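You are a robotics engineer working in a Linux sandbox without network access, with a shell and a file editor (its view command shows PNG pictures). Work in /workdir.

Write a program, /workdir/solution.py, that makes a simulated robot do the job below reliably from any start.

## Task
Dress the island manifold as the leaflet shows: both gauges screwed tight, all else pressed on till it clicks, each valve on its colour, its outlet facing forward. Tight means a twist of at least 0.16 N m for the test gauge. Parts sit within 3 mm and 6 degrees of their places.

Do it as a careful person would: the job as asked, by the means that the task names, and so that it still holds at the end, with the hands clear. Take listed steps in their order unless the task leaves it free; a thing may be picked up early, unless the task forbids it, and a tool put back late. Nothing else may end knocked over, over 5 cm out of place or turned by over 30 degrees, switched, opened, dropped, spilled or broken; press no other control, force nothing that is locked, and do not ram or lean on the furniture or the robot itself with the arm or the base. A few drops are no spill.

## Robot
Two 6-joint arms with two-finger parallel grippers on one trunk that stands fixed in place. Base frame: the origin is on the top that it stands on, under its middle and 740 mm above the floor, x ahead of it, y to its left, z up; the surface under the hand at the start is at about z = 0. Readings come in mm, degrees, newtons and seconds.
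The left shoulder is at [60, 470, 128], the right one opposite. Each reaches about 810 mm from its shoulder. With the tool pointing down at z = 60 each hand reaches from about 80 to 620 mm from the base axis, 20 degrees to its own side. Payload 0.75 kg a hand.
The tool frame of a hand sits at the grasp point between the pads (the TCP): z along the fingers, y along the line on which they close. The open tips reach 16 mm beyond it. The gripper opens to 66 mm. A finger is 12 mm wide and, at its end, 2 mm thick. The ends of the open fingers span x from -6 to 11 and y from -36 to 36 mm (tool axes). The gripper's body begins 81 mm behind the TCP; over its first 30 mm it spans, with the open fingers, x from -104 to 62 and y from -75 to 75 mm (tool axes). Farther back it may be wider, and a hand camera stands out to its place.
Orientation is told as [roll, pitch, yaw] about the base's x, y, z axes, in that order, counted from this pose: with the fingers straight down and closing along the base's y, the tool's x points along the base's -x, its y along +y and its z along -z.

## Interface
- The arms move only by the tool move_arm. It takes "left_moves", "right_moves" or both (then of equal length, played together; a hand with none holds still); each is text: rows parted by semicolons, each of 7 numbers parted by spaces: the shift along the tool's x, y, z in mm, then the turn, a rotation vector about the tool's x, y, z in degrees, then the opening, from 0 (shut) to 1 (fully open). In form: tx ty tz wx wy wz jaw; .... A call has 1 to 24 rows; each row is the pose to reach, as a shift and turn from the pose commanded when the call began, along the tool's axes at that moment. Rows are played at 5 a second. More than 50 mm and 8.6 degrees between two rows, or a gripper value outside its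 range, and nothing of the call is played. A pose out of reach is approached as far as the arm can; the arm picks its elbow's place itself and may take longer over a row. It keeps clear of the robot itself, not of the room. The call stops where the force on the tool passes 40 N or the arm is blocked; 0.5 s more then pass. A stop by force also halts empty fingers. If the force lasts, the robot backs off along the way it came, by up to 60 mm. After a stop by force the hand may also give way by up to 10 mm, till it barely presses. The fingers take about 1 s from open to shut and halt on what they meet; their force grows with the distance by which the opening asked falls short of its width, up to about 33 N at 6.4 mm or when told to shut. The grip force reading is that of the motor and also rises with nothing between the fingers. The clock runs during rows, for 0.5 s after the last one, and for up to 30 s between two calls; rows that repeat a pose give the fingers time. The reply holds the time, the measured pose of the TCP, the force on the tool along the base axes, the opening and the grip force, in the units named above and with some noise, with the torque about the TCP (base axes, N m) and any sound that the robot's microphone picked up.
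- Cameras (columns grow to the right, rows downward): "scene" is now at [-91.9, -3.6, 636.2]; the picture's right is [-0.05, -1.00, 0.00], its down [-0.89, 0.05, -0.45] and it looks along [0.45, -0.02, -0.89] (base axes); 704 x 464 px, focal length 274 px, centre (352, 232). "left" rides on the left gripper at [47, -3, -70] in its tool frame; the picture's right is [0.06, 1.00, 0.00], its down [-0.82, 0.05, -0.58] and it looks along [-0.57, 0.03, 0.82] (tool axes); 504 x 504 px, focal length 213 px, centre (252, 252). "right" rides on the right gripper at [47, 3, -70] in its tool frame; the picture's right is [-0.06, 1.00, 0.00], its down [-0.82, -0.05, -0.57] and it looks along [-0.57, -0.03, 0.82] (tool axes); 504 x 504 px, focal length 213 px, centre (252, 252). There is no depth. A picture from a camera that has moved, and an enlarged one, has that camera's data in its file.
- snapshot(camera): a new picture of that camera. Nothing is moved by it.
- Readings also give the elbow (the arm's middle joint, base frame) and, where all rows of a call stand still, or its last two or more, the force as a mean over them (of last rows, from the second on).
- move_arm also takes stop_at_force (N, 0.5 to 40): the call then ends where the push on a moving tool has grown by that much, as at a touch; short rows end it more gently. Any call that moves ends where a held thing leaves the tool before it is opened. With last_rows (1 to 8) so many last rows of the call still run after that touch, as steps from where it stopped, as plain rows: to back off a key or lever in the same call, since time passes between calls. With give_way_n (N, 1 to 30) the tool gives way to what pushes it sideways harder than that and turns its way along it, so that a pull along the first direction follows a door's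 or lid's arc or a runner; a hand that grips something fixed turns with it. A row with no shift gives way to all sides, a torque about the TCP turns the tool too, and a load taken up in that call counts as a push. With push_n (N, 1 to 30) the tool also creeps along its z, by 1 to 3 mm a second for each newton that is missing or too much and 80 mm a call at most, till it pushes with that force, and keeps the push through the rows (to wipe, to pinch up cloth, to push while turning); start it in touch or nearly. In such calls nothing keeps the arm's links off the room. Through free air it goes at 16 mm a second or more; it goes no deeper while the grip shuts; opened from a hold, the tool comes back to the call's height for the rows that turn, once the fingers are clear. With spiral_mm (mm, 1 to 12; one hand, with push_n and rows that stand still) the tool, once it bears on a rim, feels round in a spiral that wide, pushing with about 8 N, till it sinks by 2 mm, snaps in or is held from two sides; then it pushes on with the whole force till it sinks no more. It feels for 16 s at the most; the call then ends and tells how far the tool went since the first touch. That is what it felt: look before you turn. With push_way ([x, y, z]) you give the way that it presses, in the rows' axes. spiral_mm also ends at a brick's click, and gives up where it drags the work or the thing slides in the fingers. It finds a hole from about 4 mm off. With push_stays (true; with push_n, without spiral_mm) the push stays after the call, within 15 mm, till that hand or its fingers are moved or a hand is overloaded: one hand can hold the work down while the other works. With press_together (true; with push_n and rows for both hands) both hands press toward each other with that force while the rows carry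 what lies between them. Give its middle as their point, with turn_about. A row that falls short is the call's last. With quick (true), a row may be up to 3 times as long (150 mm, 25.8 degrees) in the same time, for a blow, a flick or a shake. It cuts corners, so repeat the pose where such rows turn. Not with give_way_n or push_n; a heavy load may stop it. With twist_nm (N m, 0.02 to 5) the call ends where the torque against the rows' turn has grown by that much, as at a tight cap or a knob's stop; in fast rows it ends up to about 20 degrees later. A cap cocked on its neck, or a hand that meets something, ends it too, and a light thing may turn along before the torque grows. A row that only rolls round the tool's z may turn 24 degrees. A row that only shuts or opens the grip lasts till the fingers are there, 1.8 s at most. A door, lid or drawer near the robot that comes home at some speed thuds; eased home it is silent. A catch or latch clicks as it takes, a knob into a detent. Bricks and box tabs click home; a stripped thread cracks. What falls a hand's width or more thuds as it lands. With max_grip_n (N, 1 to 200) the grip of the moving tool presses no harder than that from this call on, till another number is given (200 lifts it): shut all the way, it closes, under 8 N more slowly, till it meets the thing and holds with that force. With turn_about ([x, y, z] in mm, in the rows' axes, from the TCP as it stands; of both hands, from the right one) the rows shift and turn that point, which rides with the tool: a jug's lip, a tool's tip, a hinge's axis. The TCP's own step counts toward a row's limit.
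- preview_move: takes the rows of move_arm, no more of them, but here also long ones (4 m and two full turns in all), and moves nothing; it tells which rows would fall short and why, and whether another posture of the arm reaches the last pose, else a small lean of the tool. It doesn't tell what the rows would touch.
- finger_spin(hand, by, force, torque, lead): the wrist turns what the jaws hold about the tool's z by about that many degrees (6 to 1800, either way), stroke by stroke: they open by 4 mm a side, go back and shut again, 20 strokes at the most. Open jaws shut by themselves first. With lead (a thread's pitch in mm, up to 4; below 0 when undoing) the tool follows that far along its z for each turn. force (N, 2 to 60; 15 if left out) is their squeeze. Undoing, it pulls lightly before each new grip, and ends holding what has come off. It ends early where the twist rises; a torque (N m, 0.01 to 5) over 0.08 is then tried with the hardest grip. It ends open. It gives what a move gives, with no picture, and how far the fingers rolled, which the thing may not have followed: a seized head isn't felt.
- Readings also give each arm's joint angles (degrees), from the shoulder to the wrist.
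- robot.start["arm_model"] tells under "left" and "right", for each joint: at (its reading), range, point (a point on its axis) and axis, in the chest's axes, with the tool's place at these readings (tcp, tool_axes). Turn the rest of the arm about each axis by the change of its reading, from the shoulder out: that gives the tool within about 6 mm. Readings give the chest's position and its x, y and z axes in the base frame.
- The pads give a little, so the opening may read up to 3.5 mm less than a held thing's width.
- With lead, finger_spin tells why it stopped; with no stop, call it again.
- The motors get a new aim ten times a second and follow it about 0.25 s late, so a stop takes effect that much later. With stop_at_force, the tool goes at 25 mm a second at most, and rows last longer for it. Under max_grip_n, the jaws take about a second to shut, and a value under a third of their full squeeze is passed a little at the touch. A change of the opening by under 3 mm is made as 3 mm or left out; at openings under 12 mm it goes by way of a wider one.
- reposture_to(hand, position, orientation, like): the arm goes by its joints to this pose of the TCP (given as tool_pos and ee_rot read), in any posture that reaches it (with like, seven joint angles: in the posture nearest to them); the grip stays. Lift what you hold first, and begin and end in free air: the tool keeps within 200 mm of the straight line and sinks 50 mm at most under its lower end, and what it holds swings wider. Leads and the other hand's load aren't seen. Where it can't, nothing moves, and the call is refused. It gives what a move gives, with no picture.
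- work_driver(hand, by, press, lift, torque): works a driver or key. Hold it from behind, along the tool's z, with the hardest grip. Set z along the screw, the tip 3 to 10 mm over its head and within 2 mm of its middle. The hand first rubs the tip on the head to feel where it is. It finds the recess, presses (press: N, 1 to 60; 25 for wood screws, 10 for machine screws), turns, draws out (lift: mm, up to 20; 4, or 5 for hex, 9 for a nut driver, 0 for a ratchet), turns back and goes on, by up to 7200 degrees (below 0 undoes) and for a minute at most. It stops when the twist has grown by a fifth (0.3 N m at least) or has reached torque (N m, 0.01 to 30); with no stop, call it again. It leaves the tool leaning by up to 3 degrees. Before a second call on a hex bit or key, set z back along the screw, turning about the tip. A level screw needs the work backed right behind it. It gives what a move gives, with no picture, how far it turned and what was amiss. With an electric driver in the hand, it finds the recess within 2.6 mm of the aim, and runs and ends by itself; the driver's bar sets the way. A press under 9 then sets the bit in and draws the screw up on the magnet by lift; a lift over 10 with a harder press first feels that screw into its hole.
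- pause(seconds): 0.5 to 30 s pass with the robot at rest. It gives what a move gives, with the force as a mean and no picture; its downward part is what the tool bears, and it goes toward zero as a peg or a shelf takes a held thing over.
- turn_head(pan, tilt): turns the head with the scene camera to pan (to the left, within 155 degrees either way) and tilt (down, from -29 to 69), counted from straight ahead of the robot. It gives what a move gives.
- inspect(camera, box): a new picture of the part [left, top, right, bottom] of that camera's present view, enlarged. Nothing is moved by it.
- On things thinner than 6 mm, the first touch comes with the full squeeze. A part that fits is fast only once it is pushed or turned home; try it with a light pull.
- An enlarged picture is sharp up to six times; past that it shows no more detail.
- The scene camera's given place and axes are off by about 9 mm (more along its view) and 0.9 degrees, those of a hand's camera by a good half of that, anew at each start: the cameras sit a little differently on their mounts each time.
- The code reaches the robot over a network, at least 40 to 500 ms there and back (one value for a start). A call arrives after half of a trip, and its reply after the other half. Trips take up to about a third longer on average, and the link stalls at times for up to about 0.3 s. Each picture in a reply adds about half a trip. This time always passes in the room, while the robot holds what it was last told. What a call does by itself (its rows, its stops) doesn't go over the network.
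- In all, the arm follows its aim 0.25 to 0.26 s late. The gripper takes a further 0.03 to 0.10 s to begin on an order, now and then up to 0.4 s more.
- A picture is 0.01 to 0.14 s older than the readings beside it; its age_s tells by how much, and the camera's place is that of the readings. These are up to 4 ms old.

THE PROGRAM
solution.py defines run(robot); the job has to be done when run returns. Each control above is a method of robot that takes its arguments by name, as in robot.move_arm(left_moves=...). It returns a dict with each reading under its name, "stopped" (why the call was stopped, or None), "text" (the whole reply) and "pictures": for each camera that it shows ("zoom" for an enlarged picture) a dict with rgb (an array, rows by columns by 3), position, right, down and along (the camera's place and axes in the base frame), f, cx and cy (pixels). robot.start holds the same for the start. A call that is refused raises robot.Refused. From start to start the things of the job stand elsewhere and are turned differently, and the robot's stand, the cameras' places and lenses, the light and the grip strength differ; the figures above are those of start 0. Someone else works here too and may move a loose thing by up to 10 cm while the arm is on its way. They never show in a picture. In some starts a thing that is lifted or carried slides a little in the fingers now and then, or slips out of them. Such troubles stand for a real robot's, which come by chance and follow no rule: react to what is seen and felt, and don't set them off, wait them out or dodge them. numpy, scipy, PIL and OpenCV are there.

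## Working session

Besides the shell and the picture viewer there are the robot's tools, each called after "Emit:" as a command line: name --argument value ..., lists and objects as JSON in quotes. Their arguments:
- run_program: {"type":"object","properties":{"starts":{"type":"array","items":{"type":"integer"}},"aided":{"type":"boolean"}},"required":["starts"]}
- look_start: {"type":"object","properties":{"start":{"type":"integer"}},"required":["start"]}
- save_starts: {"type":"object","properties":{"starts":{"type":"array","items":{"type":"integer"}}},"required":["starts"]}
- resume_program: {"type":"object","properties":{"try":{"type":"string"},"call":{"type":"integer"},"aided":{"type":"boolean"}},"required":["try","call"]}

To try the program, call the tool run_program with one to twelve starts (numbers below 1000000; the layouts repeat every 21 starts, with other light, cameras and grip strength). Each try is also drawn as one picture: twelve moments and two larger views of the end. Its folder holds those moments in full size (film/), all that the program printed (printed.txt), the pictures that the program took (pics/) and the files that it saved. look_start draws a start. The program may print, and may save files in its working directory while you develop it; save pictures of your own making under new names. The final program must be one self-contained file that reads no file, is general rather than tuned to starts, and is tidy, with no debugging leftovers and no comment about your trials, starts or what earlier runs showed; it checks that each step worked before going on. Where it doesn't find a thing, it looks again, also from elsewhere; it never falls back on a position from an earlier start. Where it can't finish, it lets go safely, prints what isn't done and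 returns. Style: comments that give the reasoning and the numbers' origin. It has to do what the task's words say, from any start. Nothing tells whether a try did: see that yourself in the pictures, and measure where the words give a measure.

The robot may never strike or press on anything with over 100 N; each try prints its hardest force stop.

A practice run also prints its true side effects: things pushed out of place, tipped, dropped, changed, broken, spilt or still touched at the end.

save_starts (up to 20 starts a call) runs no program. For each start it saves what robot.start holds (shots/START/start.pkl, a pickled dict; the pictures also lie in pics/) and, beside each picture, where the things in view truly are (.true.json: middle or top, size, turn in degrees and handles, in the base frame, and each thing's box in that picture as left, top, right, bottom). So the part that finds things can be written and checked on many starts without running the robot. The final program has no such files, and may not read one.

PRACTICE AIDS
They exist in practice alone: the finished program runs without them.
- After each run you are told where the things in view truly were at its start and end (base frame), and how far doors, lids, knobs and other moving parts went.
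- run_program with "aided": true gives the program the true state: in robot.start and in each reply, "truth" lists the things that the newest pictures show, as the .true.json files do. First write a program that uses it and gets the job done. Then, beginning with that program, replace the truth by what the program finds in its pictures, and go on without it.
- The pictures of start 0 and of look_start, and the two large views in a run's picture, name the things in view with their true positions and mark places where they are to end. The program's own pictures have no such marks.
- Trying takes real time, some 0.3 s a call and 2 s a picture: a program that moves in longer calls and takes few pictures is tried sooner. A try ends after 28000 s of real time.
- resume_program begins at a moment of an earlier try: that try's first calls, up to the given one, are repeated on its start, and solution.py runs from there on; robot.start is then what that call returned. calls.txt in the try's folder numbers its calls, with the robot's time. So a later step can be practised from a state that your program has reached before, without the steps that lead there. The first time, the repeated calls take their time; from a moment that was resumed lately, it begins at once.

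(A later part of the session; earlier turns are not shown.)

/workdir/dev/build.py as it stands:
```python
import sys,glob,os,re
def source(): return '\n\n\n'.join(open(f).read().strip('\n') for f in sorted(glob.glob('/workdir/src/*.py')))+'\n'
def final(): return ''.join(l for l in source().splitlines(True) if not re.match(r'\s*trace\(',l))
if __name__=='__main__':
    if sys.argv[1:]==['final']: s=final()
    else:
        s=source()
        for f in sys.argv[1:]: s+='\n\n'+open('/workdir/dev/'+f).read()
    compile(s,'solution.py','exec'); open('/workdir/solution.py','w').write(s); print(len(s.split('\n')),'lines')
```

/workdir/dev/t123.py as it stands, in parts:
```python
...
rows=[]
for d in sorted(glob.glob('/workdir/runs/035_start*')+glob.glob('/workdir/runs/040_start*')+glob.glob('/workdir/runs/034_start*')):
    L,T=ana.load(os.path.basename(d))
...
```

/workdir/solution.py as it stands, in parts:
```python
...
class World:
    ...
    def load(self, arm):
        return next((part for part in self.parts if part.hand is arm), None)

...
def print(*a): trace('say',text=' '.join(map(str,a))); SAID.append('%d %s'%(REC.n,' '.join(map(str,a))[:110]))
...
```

```bash
cd /workdir/dev; sed -e "s#glob.glob('/workdir/runs/035_start\*')+glob.glob('/workdir/runs/040_start\*')+glob.glob('/workdir/runs/034_start\*')#glob.glob('/workdir/runs/050_start*')#" t123.py > t125.py; python3 t125.py; python3 - <<'E'
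import pickle
R=pickle.load(open('/tmp/fits.pkl','rb'))
for name in('handwheel','valve','arrester','cap','pipe','gauge'):
    r=[x for x in R if name in x['kind']]
    print(name,len(r),'multi-enter',[(x['run'],x['n'],sum(e['tag']=='entered' for e in x['ev'])) for x in r if sum(e['tag']=='entered' for e in x['ev'])>1])
E
python3 build.py final; python3 lint.py 130; md5sum ../solution.py; grep -c trace ../solution.py
```

```text
handwheel 60 entered z pct [-8.9 -7.7 -5.4 -1.6 -0.2  0.5] lat [0.6 1.3 1.9 3.5] push4 0
   seated lat [0.3 0.7 1.  1.1] z [-2.9 -1.4  0.2  3.3  3.9] noclick []
valve 60 entered z pct [-8.  -6.9 -5.5 -4.3 -2.6 -0.1] lat [0.5 0.8 1.1 1.9] push4 0
   seated lat [0.2 0.6 1.  1.6] z [-2.  -0.9 -0.   0.7  2.7] noclick []
arrester 24 entered z pct [-11.6  -9.9  -7.   -4.6  -4.5  -4.4] lat [0.6 0.9 1.2 1.2] push4 0
   seated lat [0.4 0.9 1.4 1.4] z [-3.  -1.6 -0.4  0.6  0.7] noclick []
cap 12 entered z pct [-7.3 -6.7 -5.4 -4.5 -4.4 -4.4] lat [0.5 1.4 1.5 1.5] push4 0
   seated lat [0.2 0.6 0.8 0.9] z [-0.6 -0.5 -0.2  0.6  0.8] noclick [('050_start127', 329)]
pipe 24 entered z pct [-11.   -8.   -5.5  -3.9  -3.8  -3.8] lat [0.3 0.7 1.  1.1] push4 0
   seated lat [0.2 0.4 0.5 0.5] z [-3.3 -2.4 -1.7 -1.1  0.3] noclick []
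handwheel 60 multi-enter [('050_start125', 912, 2), ('050_start129', 805, 2), ('050_start130', 745, 4), ('050_start132', 796, 4), ('050_start134', 787, 2), ('050_start134', 853, 2)]
valve 60 multi-enter [('050_start127', 566, 2), ('050_start134', 536, 2)]
arrester 24 multi-enter []
cap 12 multi-enter []
pipe 24 multi-enter []
gauge 24 multi-enter [('050_start129', 180, 2)]
2645 lines
undefined []
Counter({110: 132, 120: 119, 130: 9})
0d7f78abcb5f1cbb4a3f3ef64641a0fb  ../solution.py
0
```

```bash
cd /workdir/dev; python3 ana.py 050_start127 329 385 | grep -v -e settle | cut -c1-190; echo; python3 ana.py 050_start130 745 830 | grep -e hover -e entered -e ' do ' -e say -e seated -e held| cut -c1-200; echo; python3 ana.py 050_start132 796 880 | grep -e hover -e entered -e ' do ' -e say -e seated -e held | cut -c1-200
```

```text
329 held kind=cap share=0.94 count=49 grip=[-1.9, 0.6, 24.7] before=[-2.2, -0.1, 25.2] tool=[205.7, -452.1, 71.9]
329 do what=fit_part kind=cap place=[200.6, -451.7, 15.0]
332 head share=0.84 count=664 pose=[318.8, 11.1, -0.4]
332 sight near=[0.78, 504.0] pose=[319.5, 11.2, -0.7] far_pose=[318.8, 11.1, -0.4]
332 held kind=cap share=0.71 count=102 grip=[-1.8, 0.7, 25.3] before=[-1.9, 0.6, 24.7] tool=[360.7, -147.7, 137.1]
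332 hover miss=[-1.4, -0.7, 20.3, 0.6, 1.4, 0.1]
339 head share=0.84 count=648 pose=[318.8, 11.1, -0.4]
339 sight near=[0.75, 434.0] pose=[319.0, 10.8, -0.8] far_pose=[318.8, 11.1, -0.4]
339 held kind=cap share=0.78 count=96 grip=[-3.1, 0.7, 26.1] before=[-1.8, 0.7, 25.3] tool=[360.9, -149.6, 115.7]
339 hover miss=[1.7, -1.0, -2.1, -0.1, -1.3, 0.1]
345 head share=0.84 count=647 pose=[318.9, 11.1, -0.5]
345 sight near=[0.75, 443.0] pose=[319.0, 10.8, -0.7] far_pose=[318.9, 11.1, -0.5]
345 held kind=cap share=0.71 count=95 grip=[-3.1, 1.0, 26.0] before=[-3.1, 0.7, 26.1] tool=[361.4, -149.1, 117.4]
345 hover miss=[0.9, -0.1, -0.3, 0.5, -0.3, -0.0]
352 head share=0.84 count=638 pose=[318.9, 11.1, -0.5]
352 sight near=[0.74, 414.0] pose=[319.1, 11.0, -0.6] far_pose=[318.9, 11.1, -0.5]
352 held kind=cap share=0.8 count=105 grip=[-3.2, 0.4, 25.5] before=[-3.1, 1.0, 26.0] tool=[361.7, -148.3, 106.7]
352 entered miss=[0.4, 0.5, -5.4, 0.6, -1.5, 104.9] force=[1.2, 0.8, 2.9] push=0
353 press push=6 miss=[-0.2, 0.1, 9.3] force=[6.9, 5.1, 6.1] clicks=0 stopped=None
354 press push=10 miss=[-0.3, -0.2, 7.0] force=[1.9, -0.3, 14.0] clicks=0 stopped=None
355 press push=14 miss=[-0.1, -0.1, 6.5] force=[0.8, -1.0, 16.5] clicks=0 stopped=None
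356 press push=18 miss=[-0.3, -0.2, 5.8] force=[2.3, 0.2, 22.2] clicks=0 stopped=None
357 press push=22 miss=[-0.3, -0.2, 5.6] force=[0.0, -1.2, 22.6] clicks=0 stopped=None
358 press push=26 miss=[-0.4, 0.1, 4.7] force=[0.8, 1.2, 24.5] clicks=0 stopped=None
359 press push=30 miss=[-0.5, 0.0, 2.6] force=[-3.3, -1.3, 22.6] clicks=0 stopped=None
360 press push=34 miss=[-0.5, -0.3, 1.3] force=[2.6, 3.6, 27.1] clicks=0 stopped=None
361 press push=38 miss=[-0.3, -0.4, -1.0] force=[1.6, 2.3, 26.4] clicks=0 stopped=None
362 press push=42 miss=[-0.0, -0.8, -7.4] force=[8.4, 8.0, 22.8] clicks=0 stopped=None
367 head share=0.85 count=639 pose=[318.9, 11.1, -0.5]
367 sight near=[0.79, 476.0] pose=[319.1, 11.1, -0.3] far_pose=[318.9, 11.1, -0.5]
367 seated kind=cap share=0.87 count=150 miss=[0.1, 0.1, 0.4, -0.4, -0.4, -0.0] votes=1.79
367 do what=take kind=arrester place=[359.1, -345.2, 12.5]
371 other kind=red handwheel ev=0.85 shows=743.76 place=[305.8, -405.7, 9.5]
371 other kind=blue handwheel ev=1.0 shows=595.01 place=[367.4, -249.2, 9.5]
371 other kind=blue handwheel ev=0.9 shows=632.2 place=[388.5, -430.5, 9.5]
371 locate kind=arrester ev=0.43 shows=1493.76 share=0.71 count=90 pose=[407.8, -345.0, 14.1] before=[405.5, -346.8, 14.1]
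375 reached miss=[-0.0, 0.2, 0.3, -0.0, 0.1, -0.2] force=[-4.4, -3.3, 3.1]
376 other kind=blue handwheel ev=1.0 shows=83.67 place=[367.4, -249.2, 9.5]
376 other kind=blue handwheel ev=0.87 shows=158.05 place=[388.5, -430.5, 9.5]
376 locate kind=arrester ev=0.31 shows=909.24 share=0.63 count=71 pose=[408.5, -345.7, 14.1] before=[407.8, -345.0, 14.1]
379 held kind=arrester share=0.55 count=59 grip=[-41.3, 0.5, 53.6] before=[-41.0, -0.5, 53.0] tool=[341.6, -341.5, 65.4]
379 do what=fit_part kind=arrester place=[362.1, -344.3, 12.5]
383 head share=0.79 count=1271 pose=[318.5, 10.9, -0.1]
383 sight near=[0.8, 604.0] pose=[318.0, 10.8, -0.1] far_pose=[318.5, 10.9, -0.1]
383 held kind=arrester share=0.79 count=238 grip=[-40.1, 2.4, 52.7] before=[-41.3, 0.5, 53.6] tool=[363.1, 25.8, 179.5]
383 hover miss=[-0.5, -1.3, 21.9, -1.5, -1.0, 0.1]

745 held kind=red handwheel share=0.91 count=116 grip=[-0.3, 0.3, 20.6] before=[0.0, -0.0, 20.6] tool=[68.9, -70.6, 65.1]
745 do what=fit_part kind=red handwheel place=[64.5, -68.1, 9.5]
749 held kind=red handwheel share=0.9 count=152 grip=[0.3, 0.6, 19.9] before=[-0.3, 0.3, 20.6] tool=[361.9, -28.0, 177.5]
749 hover miss=[-0.0, -0.3, 24.0, 1.6, 1.0, 0.0]
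753 held kind=red handwheel share=0.94 count=145 grip=[-0.4, 0.3, 20.5] before=[0.3, 0.6, 19.9] tool=[362.0, -27.3, 154.0]
753 hover miss=[0.3, -0.9, 0.1, -1.3, -0.9, -0.3]
761 held kind=red handwheel share=0.93 count=152 grip=[-0.2, 0.5, 20.1] before=[-0.4, 0.3, 20.5] tool=[364.0, -25.4, 149.3]
761 entered miss=[-2.2, -2.7, 0.5, 0.0, 2.0, 105.2] force=[4.7, 5.9, 8.9] push=0
764 held kind=red handwheel share=0.91 count=153 grip=[0.3, 0.7, 19.7] before=[-0.2, 0.5, 20.1] tool=[365.5, -24.2, 161.1]
764 hover miss=[-2.9, 4.7, 7.8, 2.5, 1.7, 0.1]
770 held kind=red handwheel share=0.87 count=135 grip=[-0.4, 0.4, 20.5] before=[0.3, 0.7, 19.7] tool=[361.3, -27.3, 154.5]
770 hover miss=[0.1, -1.4, 0.9, -0.7, -0.8, -0.2]
778 held kind=red handwheel share=0.95 count=156 grip=[-0.7, 0.6, 20.4] before=[-0.4, 0.4, 20.5] tool=[362.5, -26.5, 147.5]
778 entered miss=[-0.4, -0.8, -1.9, 1.0, 0.2, 105.1] force=[3.9, 2.5, 11.5] push=0
781 held kind=red handwheel share=0.86 count=140 grip=[0.2, 0.8, 19.9] before=[-0.7, 0.6, 20.4] tool=[362.5, -25.8, 159.5]
781 hover miss=[-2.0, -0.3, 6.9, 1.4, 0.4, 0.1]
787 held kind=red handwheel share=0.86 count=138 grip=[-0.7, 0.4, 20.5] before=[0.2, 0.8, 19.9] tool=[363.0, -27.3, 152.9]
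787 hover miss=[0.3, -1.2, -0.5, -1.6, -1.3, 0.2]
793 held kind=red handwheel share=0.96 count=156 grip=[-0.3, 0.6, 20.1] before=[-0.7, 0.4, 20.5] tool=[363.4, -26.6, 148.2]
793 entered miss=[-1.6, -1.5, -0.5, 0.2, 1.5, 105.0] force=[1.4, 0.5, 11.9] push=0
796 held kind=red handwheel share=0.84 count=137 grip=[0.2, 0.8, 19.9] before=[-0.3, 0.6, 20.1] tool=[363.8, -26.3, 160.5]
796 hover miss=[-0.7, 3.3, 7.8, 1.9, 1.3, 0.1]
802 held kind=red handwheel share=0.97 count=151 grip=[-0.6, 0.6, 20.5] before=[0.2, 0.8, 19.9] tool=[361.3, -26.9, 150.9]
802 hover miss=[0.1, -0.2, -3.3, -1.3, -1.5, 0.0]
808 held kind=red handwheel share=0.91 count=148 grip=[-0.8, 0.4, 20.6] before=[-0.6, 0.6, 20.5] tool=[361.4, -27.1, 153.2]
808 hover miss=[-0.1, -0.1, -0.4, -0.5, 0.0, -0.2]
811 held kind=red handwheel share=0.94 count=153 grip=[-0.4, 0.6, 20.3] before=[-0.8, 0.4, 20.6] tool=[362.1, -27.5, 143.4]
811 entered miss=[0.4, -0.3, -5.6, -0.6, 0.5, 105.0] force=[2.8, 2.2, 4.5] push=0
824 seated kind=red handwheel share=0.96 count=228 miss=[-0.3, -0.2, -0.2, -0.8, 1.2, 0.0] votes=1.82
824 do what=take kind=red handwheel place=[432.3, -2.1, 9.5]

796 held kind=red handwheel share=0.95 count=120 grip=[-0.4, 0.3, 19.5] before=[0.4, -0.0, 18.5] tool=[258.5, -398.5, 63.6]
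796 do what=fit_part kind=red handwheel place=[253.6, -400.9, 9.5]
800 held kind=red handwheel share=0.89 count=115 grip=[-0.3, 0.5, 18.2] before=[-0.4, 0.3, 19.5] tool=[362.2, -32.0, 175.3]
800 hover miss=[1.6, 0.3, 22.9, 0.7, -2.0, -0.1]
807 held kind=red handwheel share=0.85 count=118 grip=[-0.7, 0.7, 18.6] before=[-0.3, 0.5, 18.2] tool=[363.1, -32.0, 152.3]
807 hover miss=[0.2, -0.3, -0.3, 0.4, 0.1, 0.0]
811 held kind=red handwheel share=0.84 count=115 grip=[-0.5, 0.6, 18.5] before=[-0.7, 0.7, 18.6] tool=[363.3, -30.9, 145.2]
811 entered miss=[-0.1, -1.3, -2.1, -0.1, 0.7, -14.9] force=[0.5, 0.8, 7.9] push=0
814 held kind=red handwheel share=0.83 count=112 grip=[0.8, 0.9, 17.0] before=[-0.5, 0.6, 18.5] tool=[363.4, -31.0, 153.9]
814 hover miss=[-0.7, -1.2, 3.3, 0.3, 2.1, 0.2]
817 held kind=red handwheel share=0.84 count=109 grip=[-1.0, 0.8, 18.6] before=[0.8, 0.9, 17.0] tool=[364.1, -32.0, 149.1]
817 hover miss=[0.2, -0.1, -3.7, 0.8, -1.9, -0.2]
821 held kind=red handwheel share=0.85 count=118 grip=[-1.1, 0.7, 18.7] before=[-1.0, 0.8, 18.6] tool=[363.7, -32.2, 152.4]
821 hover miss=[-0.2, -0.2, -0.0, 0.0, -0.3, -0.1]
825 held kind=red handwheel share=0.86 count=120 grip=[-0.8, 0.9, 18.7] before=[-1.1, 0.7, 18.7] tool=[362.9, -31.6, 145.3]
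825 entered miss=[0.2, -0.9, -2.0, -0.3, 0.9, -14.9] force=[-1.1, 0.2, 9.5] push=0
828 held kind=red handwheel share=0.86 count=121 grip=[0.0, 0.8, 17.8] before=[-0.8, 0.9, 18.7] tool=[362.3, -31.1, 156.1]
828 hover miss=[1.7, -0.9, 4.6, -0.9, 1.2, 0.3]
833 held kind=red handwheel share=0.8 count=112 grip=[-0.9, 0.8, 18.5] before=[0.0, 0.8, 17.8] tool=[364.6, -31.9, 152.1]
833 hover miss=[0.3, -0.2, -0.3, 0.6, -0.9, -0.1]
837 held kind=red handwheel share=0.84 count=114 grip=[-0.7, 0.7, 18.4] before=[-0.9, 0.8, 18.5] tool=[363.6, -30.9, 145.3]
837 entered miss=[-0.1, -1.4, -2.0, -0.0, -0.2, -14.8] force=[1.2, 4.9, 14.5] push=0
840 held kind=red handwheel share=0.85 count=117 grip=[0.0, 1.0, 17.7] before=[-0.7, 0.7, 18.4] tool=[363.1, -30.0, 152.8]
840 hover miss=[-0.7, -2.3, 1.2, 0.5, 0.8, 0.1]
844 held kind=red handwheel share=0.88 count=115 grip=[-0.8, 0.6, 18.5] before=[0.0, 1.0, 17.7] tool=[362.2, -31.6, 150.8]
844 hover miss=[0.3, -0.6, -1.8, -0.2, -1.1, 0.1]
849 held kind=red handwheel share=0.86 count=118 grip=[-1.0, 0.7, 18.7] before=[-0.8, 0.6, 18.5] tool=[362.1, -31.8, 142.7]
849 entered miss=[1.2, -0.5, -4.8, 0.0, 0.0, -15.1] force=[1.7, 2.1, 4.9] push=0
862 seated kind=red handwheel share=0.91 count=133 miss=[-0.2, -0.1, -0.8, -0.7, -0.7, -0.0] votes=1.45
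862 do what=take kind=red handwheel place=[149.3, -319.6, 9.5]
873 held kind=red handwheel share=0.96 count=118 grip=[0.1, 0.3, 18.6] before=[0.2, 0.0, 18.2] tool=[151.8, -314.3, 63.9]
873 do what=fit_part kind=red handwheel place=[147.8, -318.1, 9.5]
877 held kind=red handwheel share=0.86 count=99 grip=[0.7, 0.8, 17.0] before=[0.1, 0.3, 18.6] tool=[363.3, -90.5, 173.4]
877 hover miss=[-1.3, -0.9, 23.4, -0.6, -0.4, -0.1]
```

```bash
cd /workdir; cat src/l_fit.py
```

```text
# --------------------------------------------------------------------------------------------------
# Fitting a part: lining it up, entering it, and pressing or screwing it home.
# --------------------------------------------------------------------------------------------------

HOVER = 5                       # mm over the rim at which a part is lined up
ENTRY = 5                       # mm; so far in, a part is guided by its seat but doesn't drag yet
SEAL = 12                       # mm; no seal drags so far above home, so what sticks there is caught on the rim
HELD_PUSH = 33                  # N; at about 30 a part begins to slide between the pads
PITCH, THREAD = 2, 6            # a gauge's thread takes hold 6 mm above home
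TIGHT = 0.3                     # N m: the job asks for 0.16, and the wrist's friction may hide 0.1
SCREW_GRIP = 18                 # N; the pads then slip at about 0.5 N m, which spares the thread
STROKE = 150                    # the wrist rolls this far to either side of its middle
ASKEW = 3.5                     # degrees by which a valve may be turned: the job's 6, less what a picture may err by


def sight_from_head(world, seat):
    """The head's enlarged view of a seat, and the manifold's pose in it; that is None if too little of it shows."""
    head = world.look_scene(carry(seat_pose(world, seat), 10 * Z), (150, 100))
    fit = fit_manifold(world, head, world.manifold, (3, 1.5, 1), (3, 3, 3, 0.15, 0.15, 0.15), seat)
    trace("head", share=fit.share, count=fit.count, pose=fit.pose)
    return head, fit.pose if fit.share > 0.35 and fit.count > 60 else None


def sight_seat(world, arm, seat):
    """Views of a seat from the hand and from the head, and the manifold's pose in this arm's own reckoning.

    A mouth finds its stub from 1.5 mm off at most. The arm isn't that true, but the pictures are, from part to manifold."""
    hand = world.look(arm)
    near = fit_manifold(world, hand, world.manifold, (4, 2, 1.2, 1), (3, 3, 3, 0.3, 0.3, 0.5), seat)
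    head, far = sight_from_head(world, seat)
    trace("sight", near=(near.share, near.count), pose=near.pose, far_pose=far)
    if near.share < 0.35 or near.count < 60:
        raise Trouble("the manifold is not where it was")
    if far is None:
        return [hand], near.pose
    head.pose = near.pose @ inv(far) @ head.pose
    return [hand, head], near.pose


def sight_held(world, part, seat, place):
    """The manifold's pose, and the step from a place on it to the held part."""
    views, manifold = sight_seat(world, part.hand, seat)
    if not measure_grip(world, part, views):
        raise Trouble(f"the {part.kind.name} can't be made out in the fingers")
    return manifold, to_step(inv(manifold @ place) @ views[0].tool @ part.grip)


def line_up(world, part, seat, place):
    """Hold the part over its home at place on the manifold. Returns the tool's settled goal."""
    arm, over, goal = part.hand, shift(z=seat.depth + HOVER) @ place, None
    for _ in range(4):
        manifold, miss = sight_held(world, part, seat, over)
        trace("hover", miss=miss)
        if np.isinf(fitting_cost(world, part, world.manifold[None] @ place)[0]):
            raise Trouble(f"the {part.kind.name} has slid in the fingers")
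        settled = goal is not None
        if not settled or norm(miss[:2]) > 0.5 or abs(miss[2]) > 2.5 or norm(miss[3:]) > 1.5:
            goal = manifold @ over @ inv(part.grip)
            arm.settle(goal, -Z, 0.45, part.grip)
        if settled and norm(miss[:3]) < 2.5:                # so short a step is as sure by the readings as by new pictures
            break
    return goal


def sight_entered(world, part, seat):
    """The manifold's pose, and whether the held part is on its seat: below the rim, not beside it, and upright."""
    manifold, miss = sight_held(world, part, seat, shift(z=seat.depth) @ seat.pose)
    trace("entered", miss=miss, force=part.hand.force, push=0)
    return manifold, miss[2] < -ENTRY / 2 and norm(miss[:2]) < 2.7 and angle_between(from_step(miss)[:3, 2], Z) < 12


def enter(world, part, seat, place):
    """Lower the held part onto its seat, ENTRY deep. Returns the manifold's pose as the arm has it, and whether it went on."""
    arm, goal = part.hand, line_up(world, part, seat, place)
    for push in (0, 4):                                     # the arm may trail by 3 mm; a light push makes up for that
        arm.insist(arm.advance(shift(z=-HOVER - ENTRY - 1) @ goal, 3, push))
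        if (arm.tool - goal)[2, 3] < 1 - HOVER - ENTRY:
            break
    return sight_entered(world, part, seat)


def ease_off(arm, tool):
    """Stop pushing or twisting at this pose, but go on bearing down a little: a pull of 5 N may undo a click."""
    arm.follow(arm.joints_at(shift(z=-2) @ tool), 10, 0 * arm.way)


def press(arm, tool, slack, most, jam=np.inf, clicks=1):
    """Push toward the tool pose, harder and harder, till so many clicks come, the force reads most, or the tool is slack past it.

    The joints may be softer than STIFFNESS says, so the push that is asked may have to be far above the reading.
    False if a push that overcomes the joints' friction leaves the tool more than jam short of the pose."""
    due, aside = arm.clicks + clicks, np.zeros(2)
    for push in range(6, 75, 4):
        miss, last = (arm.tool - tool)[:3, 3], arm.clicks >= due            # a click may come 1 mm before the stop: one push more
        if miss[2] < -slack:
            break
        if push > 18 and miss[2] > jam and not last:
            return False
        aside -= 0.6 * (miss[:2] - np.clip(miss[:2], -1, 1))
        went = arm.advance(shift(*np.clip(aside, -6, 6), max(miss[2] - 4, 0)) @ tool, 3, push)
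        trace("press", push=push, miss=(arm.tool - tool)[:3, 3], force=arm.force, clicks=arm.clicks - due + clicks, stopped=arm.stopped)
        if last or not went or arm.force[2] > most:
            break
    ease_off(arm, shift(z=(arm.tool - tool)[2, 3]) @ tool)
    return True


def screw(part, height):
    """Screw the held gauge down from so high above home, stroke by stroke. It is tight once a new grip meets the twist again."""
    arm, due, turned, tight_at = part.hand, 360 * height / PITCH, 0, -np.inf
    while turned < due + 900:
        arm.set_jaw(0, max_grip_n=SCREW_GRIP if turned < due + 300 else 200)
        if not still_held(part):
            return False
        twisted = False
        while not twisted and (left := STROKE - arm.joints[5]) > 10:
            # A stop takes effect late, so the last half turn goes slowly.
            fast = due - 150 - turned
            angle, step = (min(left, fast), 24) if fast > 10 and np.isinf(tight_at) else (min(left, 140), 6)
            rolled, twisted = arm.roll(angle, step, PITCH * angle / 360 * (turned < due + 50), twist_nm=TIGHT)
            turned += max(rolled, 5)
            trace("stroke", turned=turned, force=arm.force, tool=arm.tool, twisted=twisted, gap=arm.gap)
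        if twisted and turned - tight_at < 45:
            return True
        tight_at = turned if twisted else tight_at
        arm.set_jaw(part.width + 2 * LEAVE_PLAY + 2)
        arm.roll(min((STROKE - 100 if twisted else -STROKE) - arm.joints[5], -10), 24)
    return False


def straighten(part, angle):
    """Turn the held valve on its stub, bearing down on it. The wrist gives, so it is turned on till its readings say so."""
    arm, valve = part.hand, part.hand.tool @ part.grip
    lead = left = angle
    for _ in range(5):
        arm.insist(arm.follow(arm.joints_at(shift(z=-4) @ valve @ rot_z(lead) @ inv(part.grip)), 3))
        left = angle - to_step(inv(valve) @ arm.tool @ part.grip)[5]
        trace("straighten", lead=lead, left=left, gap=arm.gap, torque=np.array(LOG[-1][arm.name + "_wrist_torque"]) * 10)
        if abs(left) < 0.8:
            break
        lead += np.clip(left, -3, 3)
    ease_off(arm, arm.tool)


def sight_seated(world, part, seat, views, manifold):
    """Measure how a part sits on a seat, and note that as its pose. False if it isn't there."""
    home, lift = manifold @ seat.pose, manifold @ inv(world.manifold)
    others = placed(world.things(part), lift)
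    heights, yaws = grid(np.arange(0, seat.depth, 3), range(0, 360, 10) if part.kind.outlet else [0]).T
    poses, votes = home @ shift(z=heights) @ rot_z(yaws), -0.002 * heights
    for view in views:
        view.uncover()
        view.cover(others + view.screens, -5)
        votes = votes + [evidence(view, *skin_in_view(part.kind.shape, pose, view)[:2])[0].mean() for pose in poses]
    starts = [poses[votes.argmax()]] + [lift @ part.pose] * (part.seat is seat)
    fit = max((fit_kind(part.kind, start, views, others, home, (1, 1, 4, 2, 2, 8), (4, 2, 1.2, 1)) for start in starts),
              key=lambda found: found.count)
    miss = to_step(inv(home) @ fit.pose)
    trace("seated", kind=part.kind.name, share=fit.share, count=fit.count, miss=miss, votes=votes.max())
    if votes.max() < 0.1 or fit.share < 0.35 or fit.count < 30 or norm(miss[:2]) > 4:
        return False
    part.seat, part.pose = seat, seat_pose(world, seat) @ shift(z=max(miss[2], 0)) @ rot_z(miss[5] * bool(part.kind.outlet))
    return True


def check_seated(world, part, arm):
    """See that the part is on its seat, and how. Returns the manifold's pose in the arm's reckoning."""
    views, manifold = sight_seat(world, arm, part.seat)
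    if not sight_seated(world, part, part.seat, views, manifold):
        world.lose(part)
        raise Trouble(f"the {part.kind.name} didn't stay on its seat")
    part.suspect |= part.home and world.seated_miss(part)[2] > 2.5
    return manifold


def drive_home(world, part, seat, tool, clicks):
    """Screw or press the entered part till the tool is at that pose, and let it go. False if it was only on the rim."""
    arm, stays = part.hand, True
    try:
        if part.kind is GAUGE:
            arm.advance(shift(z=THREAD - 1.5) @ tool, 3)
            part.home = screw(part, THREAD)
        else:
            sank = arm.clicks > clicks or press(arm, tool, 4, HELD_PUSH, SEAL)
            stays = part.home = arm.clicks > clicks
            if sank and not stays:                          # a part that swings aside in the fingers lets the hand sink too
                stays = sight_entered(world, part, seat)[1]
    finally:                                                # come what may, a part on its seat must not be pulled at
        if stays:
            part.seat = seat
            let_go(part, seat_pose(world, seat))
    return stays


def fit_part(world, part, seat, spin):
    """False if the part doesn't go on as it is held."""
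    arm, clicks, home = part.hand, part.hand.clicks, seat.pose @ spin
    tool = world.manifold @ home @ inv(part.grip)
    world.failed.append((arm, tool))                        # till it has worked
    world.travel(arm, arm.joints_at(shift(z=seat.depth + 24) @ tool))
    # Should the pictures mislead, the later tries feel round the seat.
    for aside in ((0, 0), (0, 0), (1.2, 0), (-1.2, 0), (0, 1.2), (0, -1.2)):
        manifold, entered = enter(world, part, seat, shift(*aside) @ home)
        if entered and drive_home(world, part, seat, manifold @ home @ inv(part.grip), clicks):
            world.failed.pop()
            check_seated(world, part, arm)
            return True
        arm.slide(shift(z=12) @ arm.tool, 5)
    return False


def come_to_seated(world, part, holds, gap, back):
    """Bring the better hand to the best of the holds on a seated part, but back from it. Returns hand, hold and manifold."""
    costs = [rate_at_seat(world, arm, part.pose @ holds, gap, back, world.solids(part)) for arm in world.arms]
    choice, index = np.unravel_index(np.argmin(costs), np.shape(costs))
    if np.isinf(costs[choice][index]):
        raise Trouble(f"no hand gets at the {part.kind.name} on its seat")
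    arm = world.arms[choice]
    arm.jaw = min(gap / FULL_GAP, 1)
    world.failed.append((arm, part.pose @ holds[index]))    # if it has to come again, then another way
    world.travel(arm, arm.joints_at(part.pose @ holds[index] @ shift(z=-np.broadcast_to(back, len(holds))[index])))
    return arm, holds[index], check_seated(world, part, arm)


def press_on_top(world, part):
    """Press a part home with the fingertips: on a pipe's wall, beside a valve's spindle, or shut on anything else."""
    kind = part.kind
    height, gap = (51.8, 9) if kind.outlet else (kind.length, 17 * (kind in (RED_PIPE, BLUE_PIPE)))
    tilt, spin = grid(span(30, 10), range(0, 360, 15)).T
    holds = shift(z=height) @ rot_z(spin) @ rot_y(180 + tilt) @ shift(-3, 0, -16)
    arm, hold, manifold = come_to_seated(world, part, holds, gap, 45)
    tool = manifold @ inv(world.manifold) @ part.pose @ hold
    arm.settle(shift(z=kind.length - height + 8) @ tool, -Z, 0.7)
    clicks = arm.clicks
    arm.advance(tool, 4)
    press(arm, shift(z=-world.seated_miss(part)[2]) @ tool, 6, np.inf, clicks=2 if part.suspect and part.seat.on else 1)
    part.home, part.suspect = part.home or arm.clicks > clicks, False
    arm.slide(shift(z=40) @ arm.tool)
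    check_seated(world, part, arm)


def turn_seated(world, part):
    """Grip a seated part anew: a gauge to screw it on, a valve to turn its outlet forward."""
    grasps = grasps_of(part.kind)
    index = np.flatnonzero(grasps.fits & (grasps.on_hexagon | (part.kind is GAUGE)))
    width = grasps.width[index[0]]
    gap = width + 2 * LEAVE_PLAY + 2
    arm, hold, manifold = come_to_seated(world, part, grasps.holds[index], gap, grasps.back[index])
    pose = manifold @ inv(world.manifold) @ part.pose
    arm.settle(pose @ hold @ shift(z=14 - stand_off(part.kind, hold)), (pose @ hold)[:3, 2], 0.7)
    arm.insist(arm.advance(pose @ hold, 6))
    if not shut_on(part, Pick(0, arm, hold, width, gap), pose):
        raise Trouble(f"the fingers missed the {part.kind.name}")
    miss = world.seated_miss(part)
    try:
        if part.kind is GAUGE:
            part.home, part.suspect = screw(part, miss[2]), False
        else:
            straighten(part, -miss[5])
    finally:
        let_go(part, seat_pose(world, part.seat))
    check_seated(world, part, arm)
```

```bash
cd /workdir/dev; python3 - <<'E'
import pickle
L=pickle.load(open('/workdir/runs/050_start127/log.pkl','rb'))
for e in L[360:366]:
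    print(e['n'],e['stack'][-3:],[l for l in e['text'].split('\n') if 'heard' in l or 'sound' in l])
E
md5sum ../solution.py
```

```text
361 ['press', 'advance', 'send'] []
362 ['press', 'advance', 'send'] []
363 ['ease_off', 'follow', 'send'] ['heard: snap']
364 ['let_go', 'set_jaw', 'send'] []
365 ['slide', 'follow', 'send'] []
366 ['check_seated', 'sight_seat', 'look'] []
0d7f78abcb5f1cbb4a3f3ef64641a0fb  ../solution.py
```

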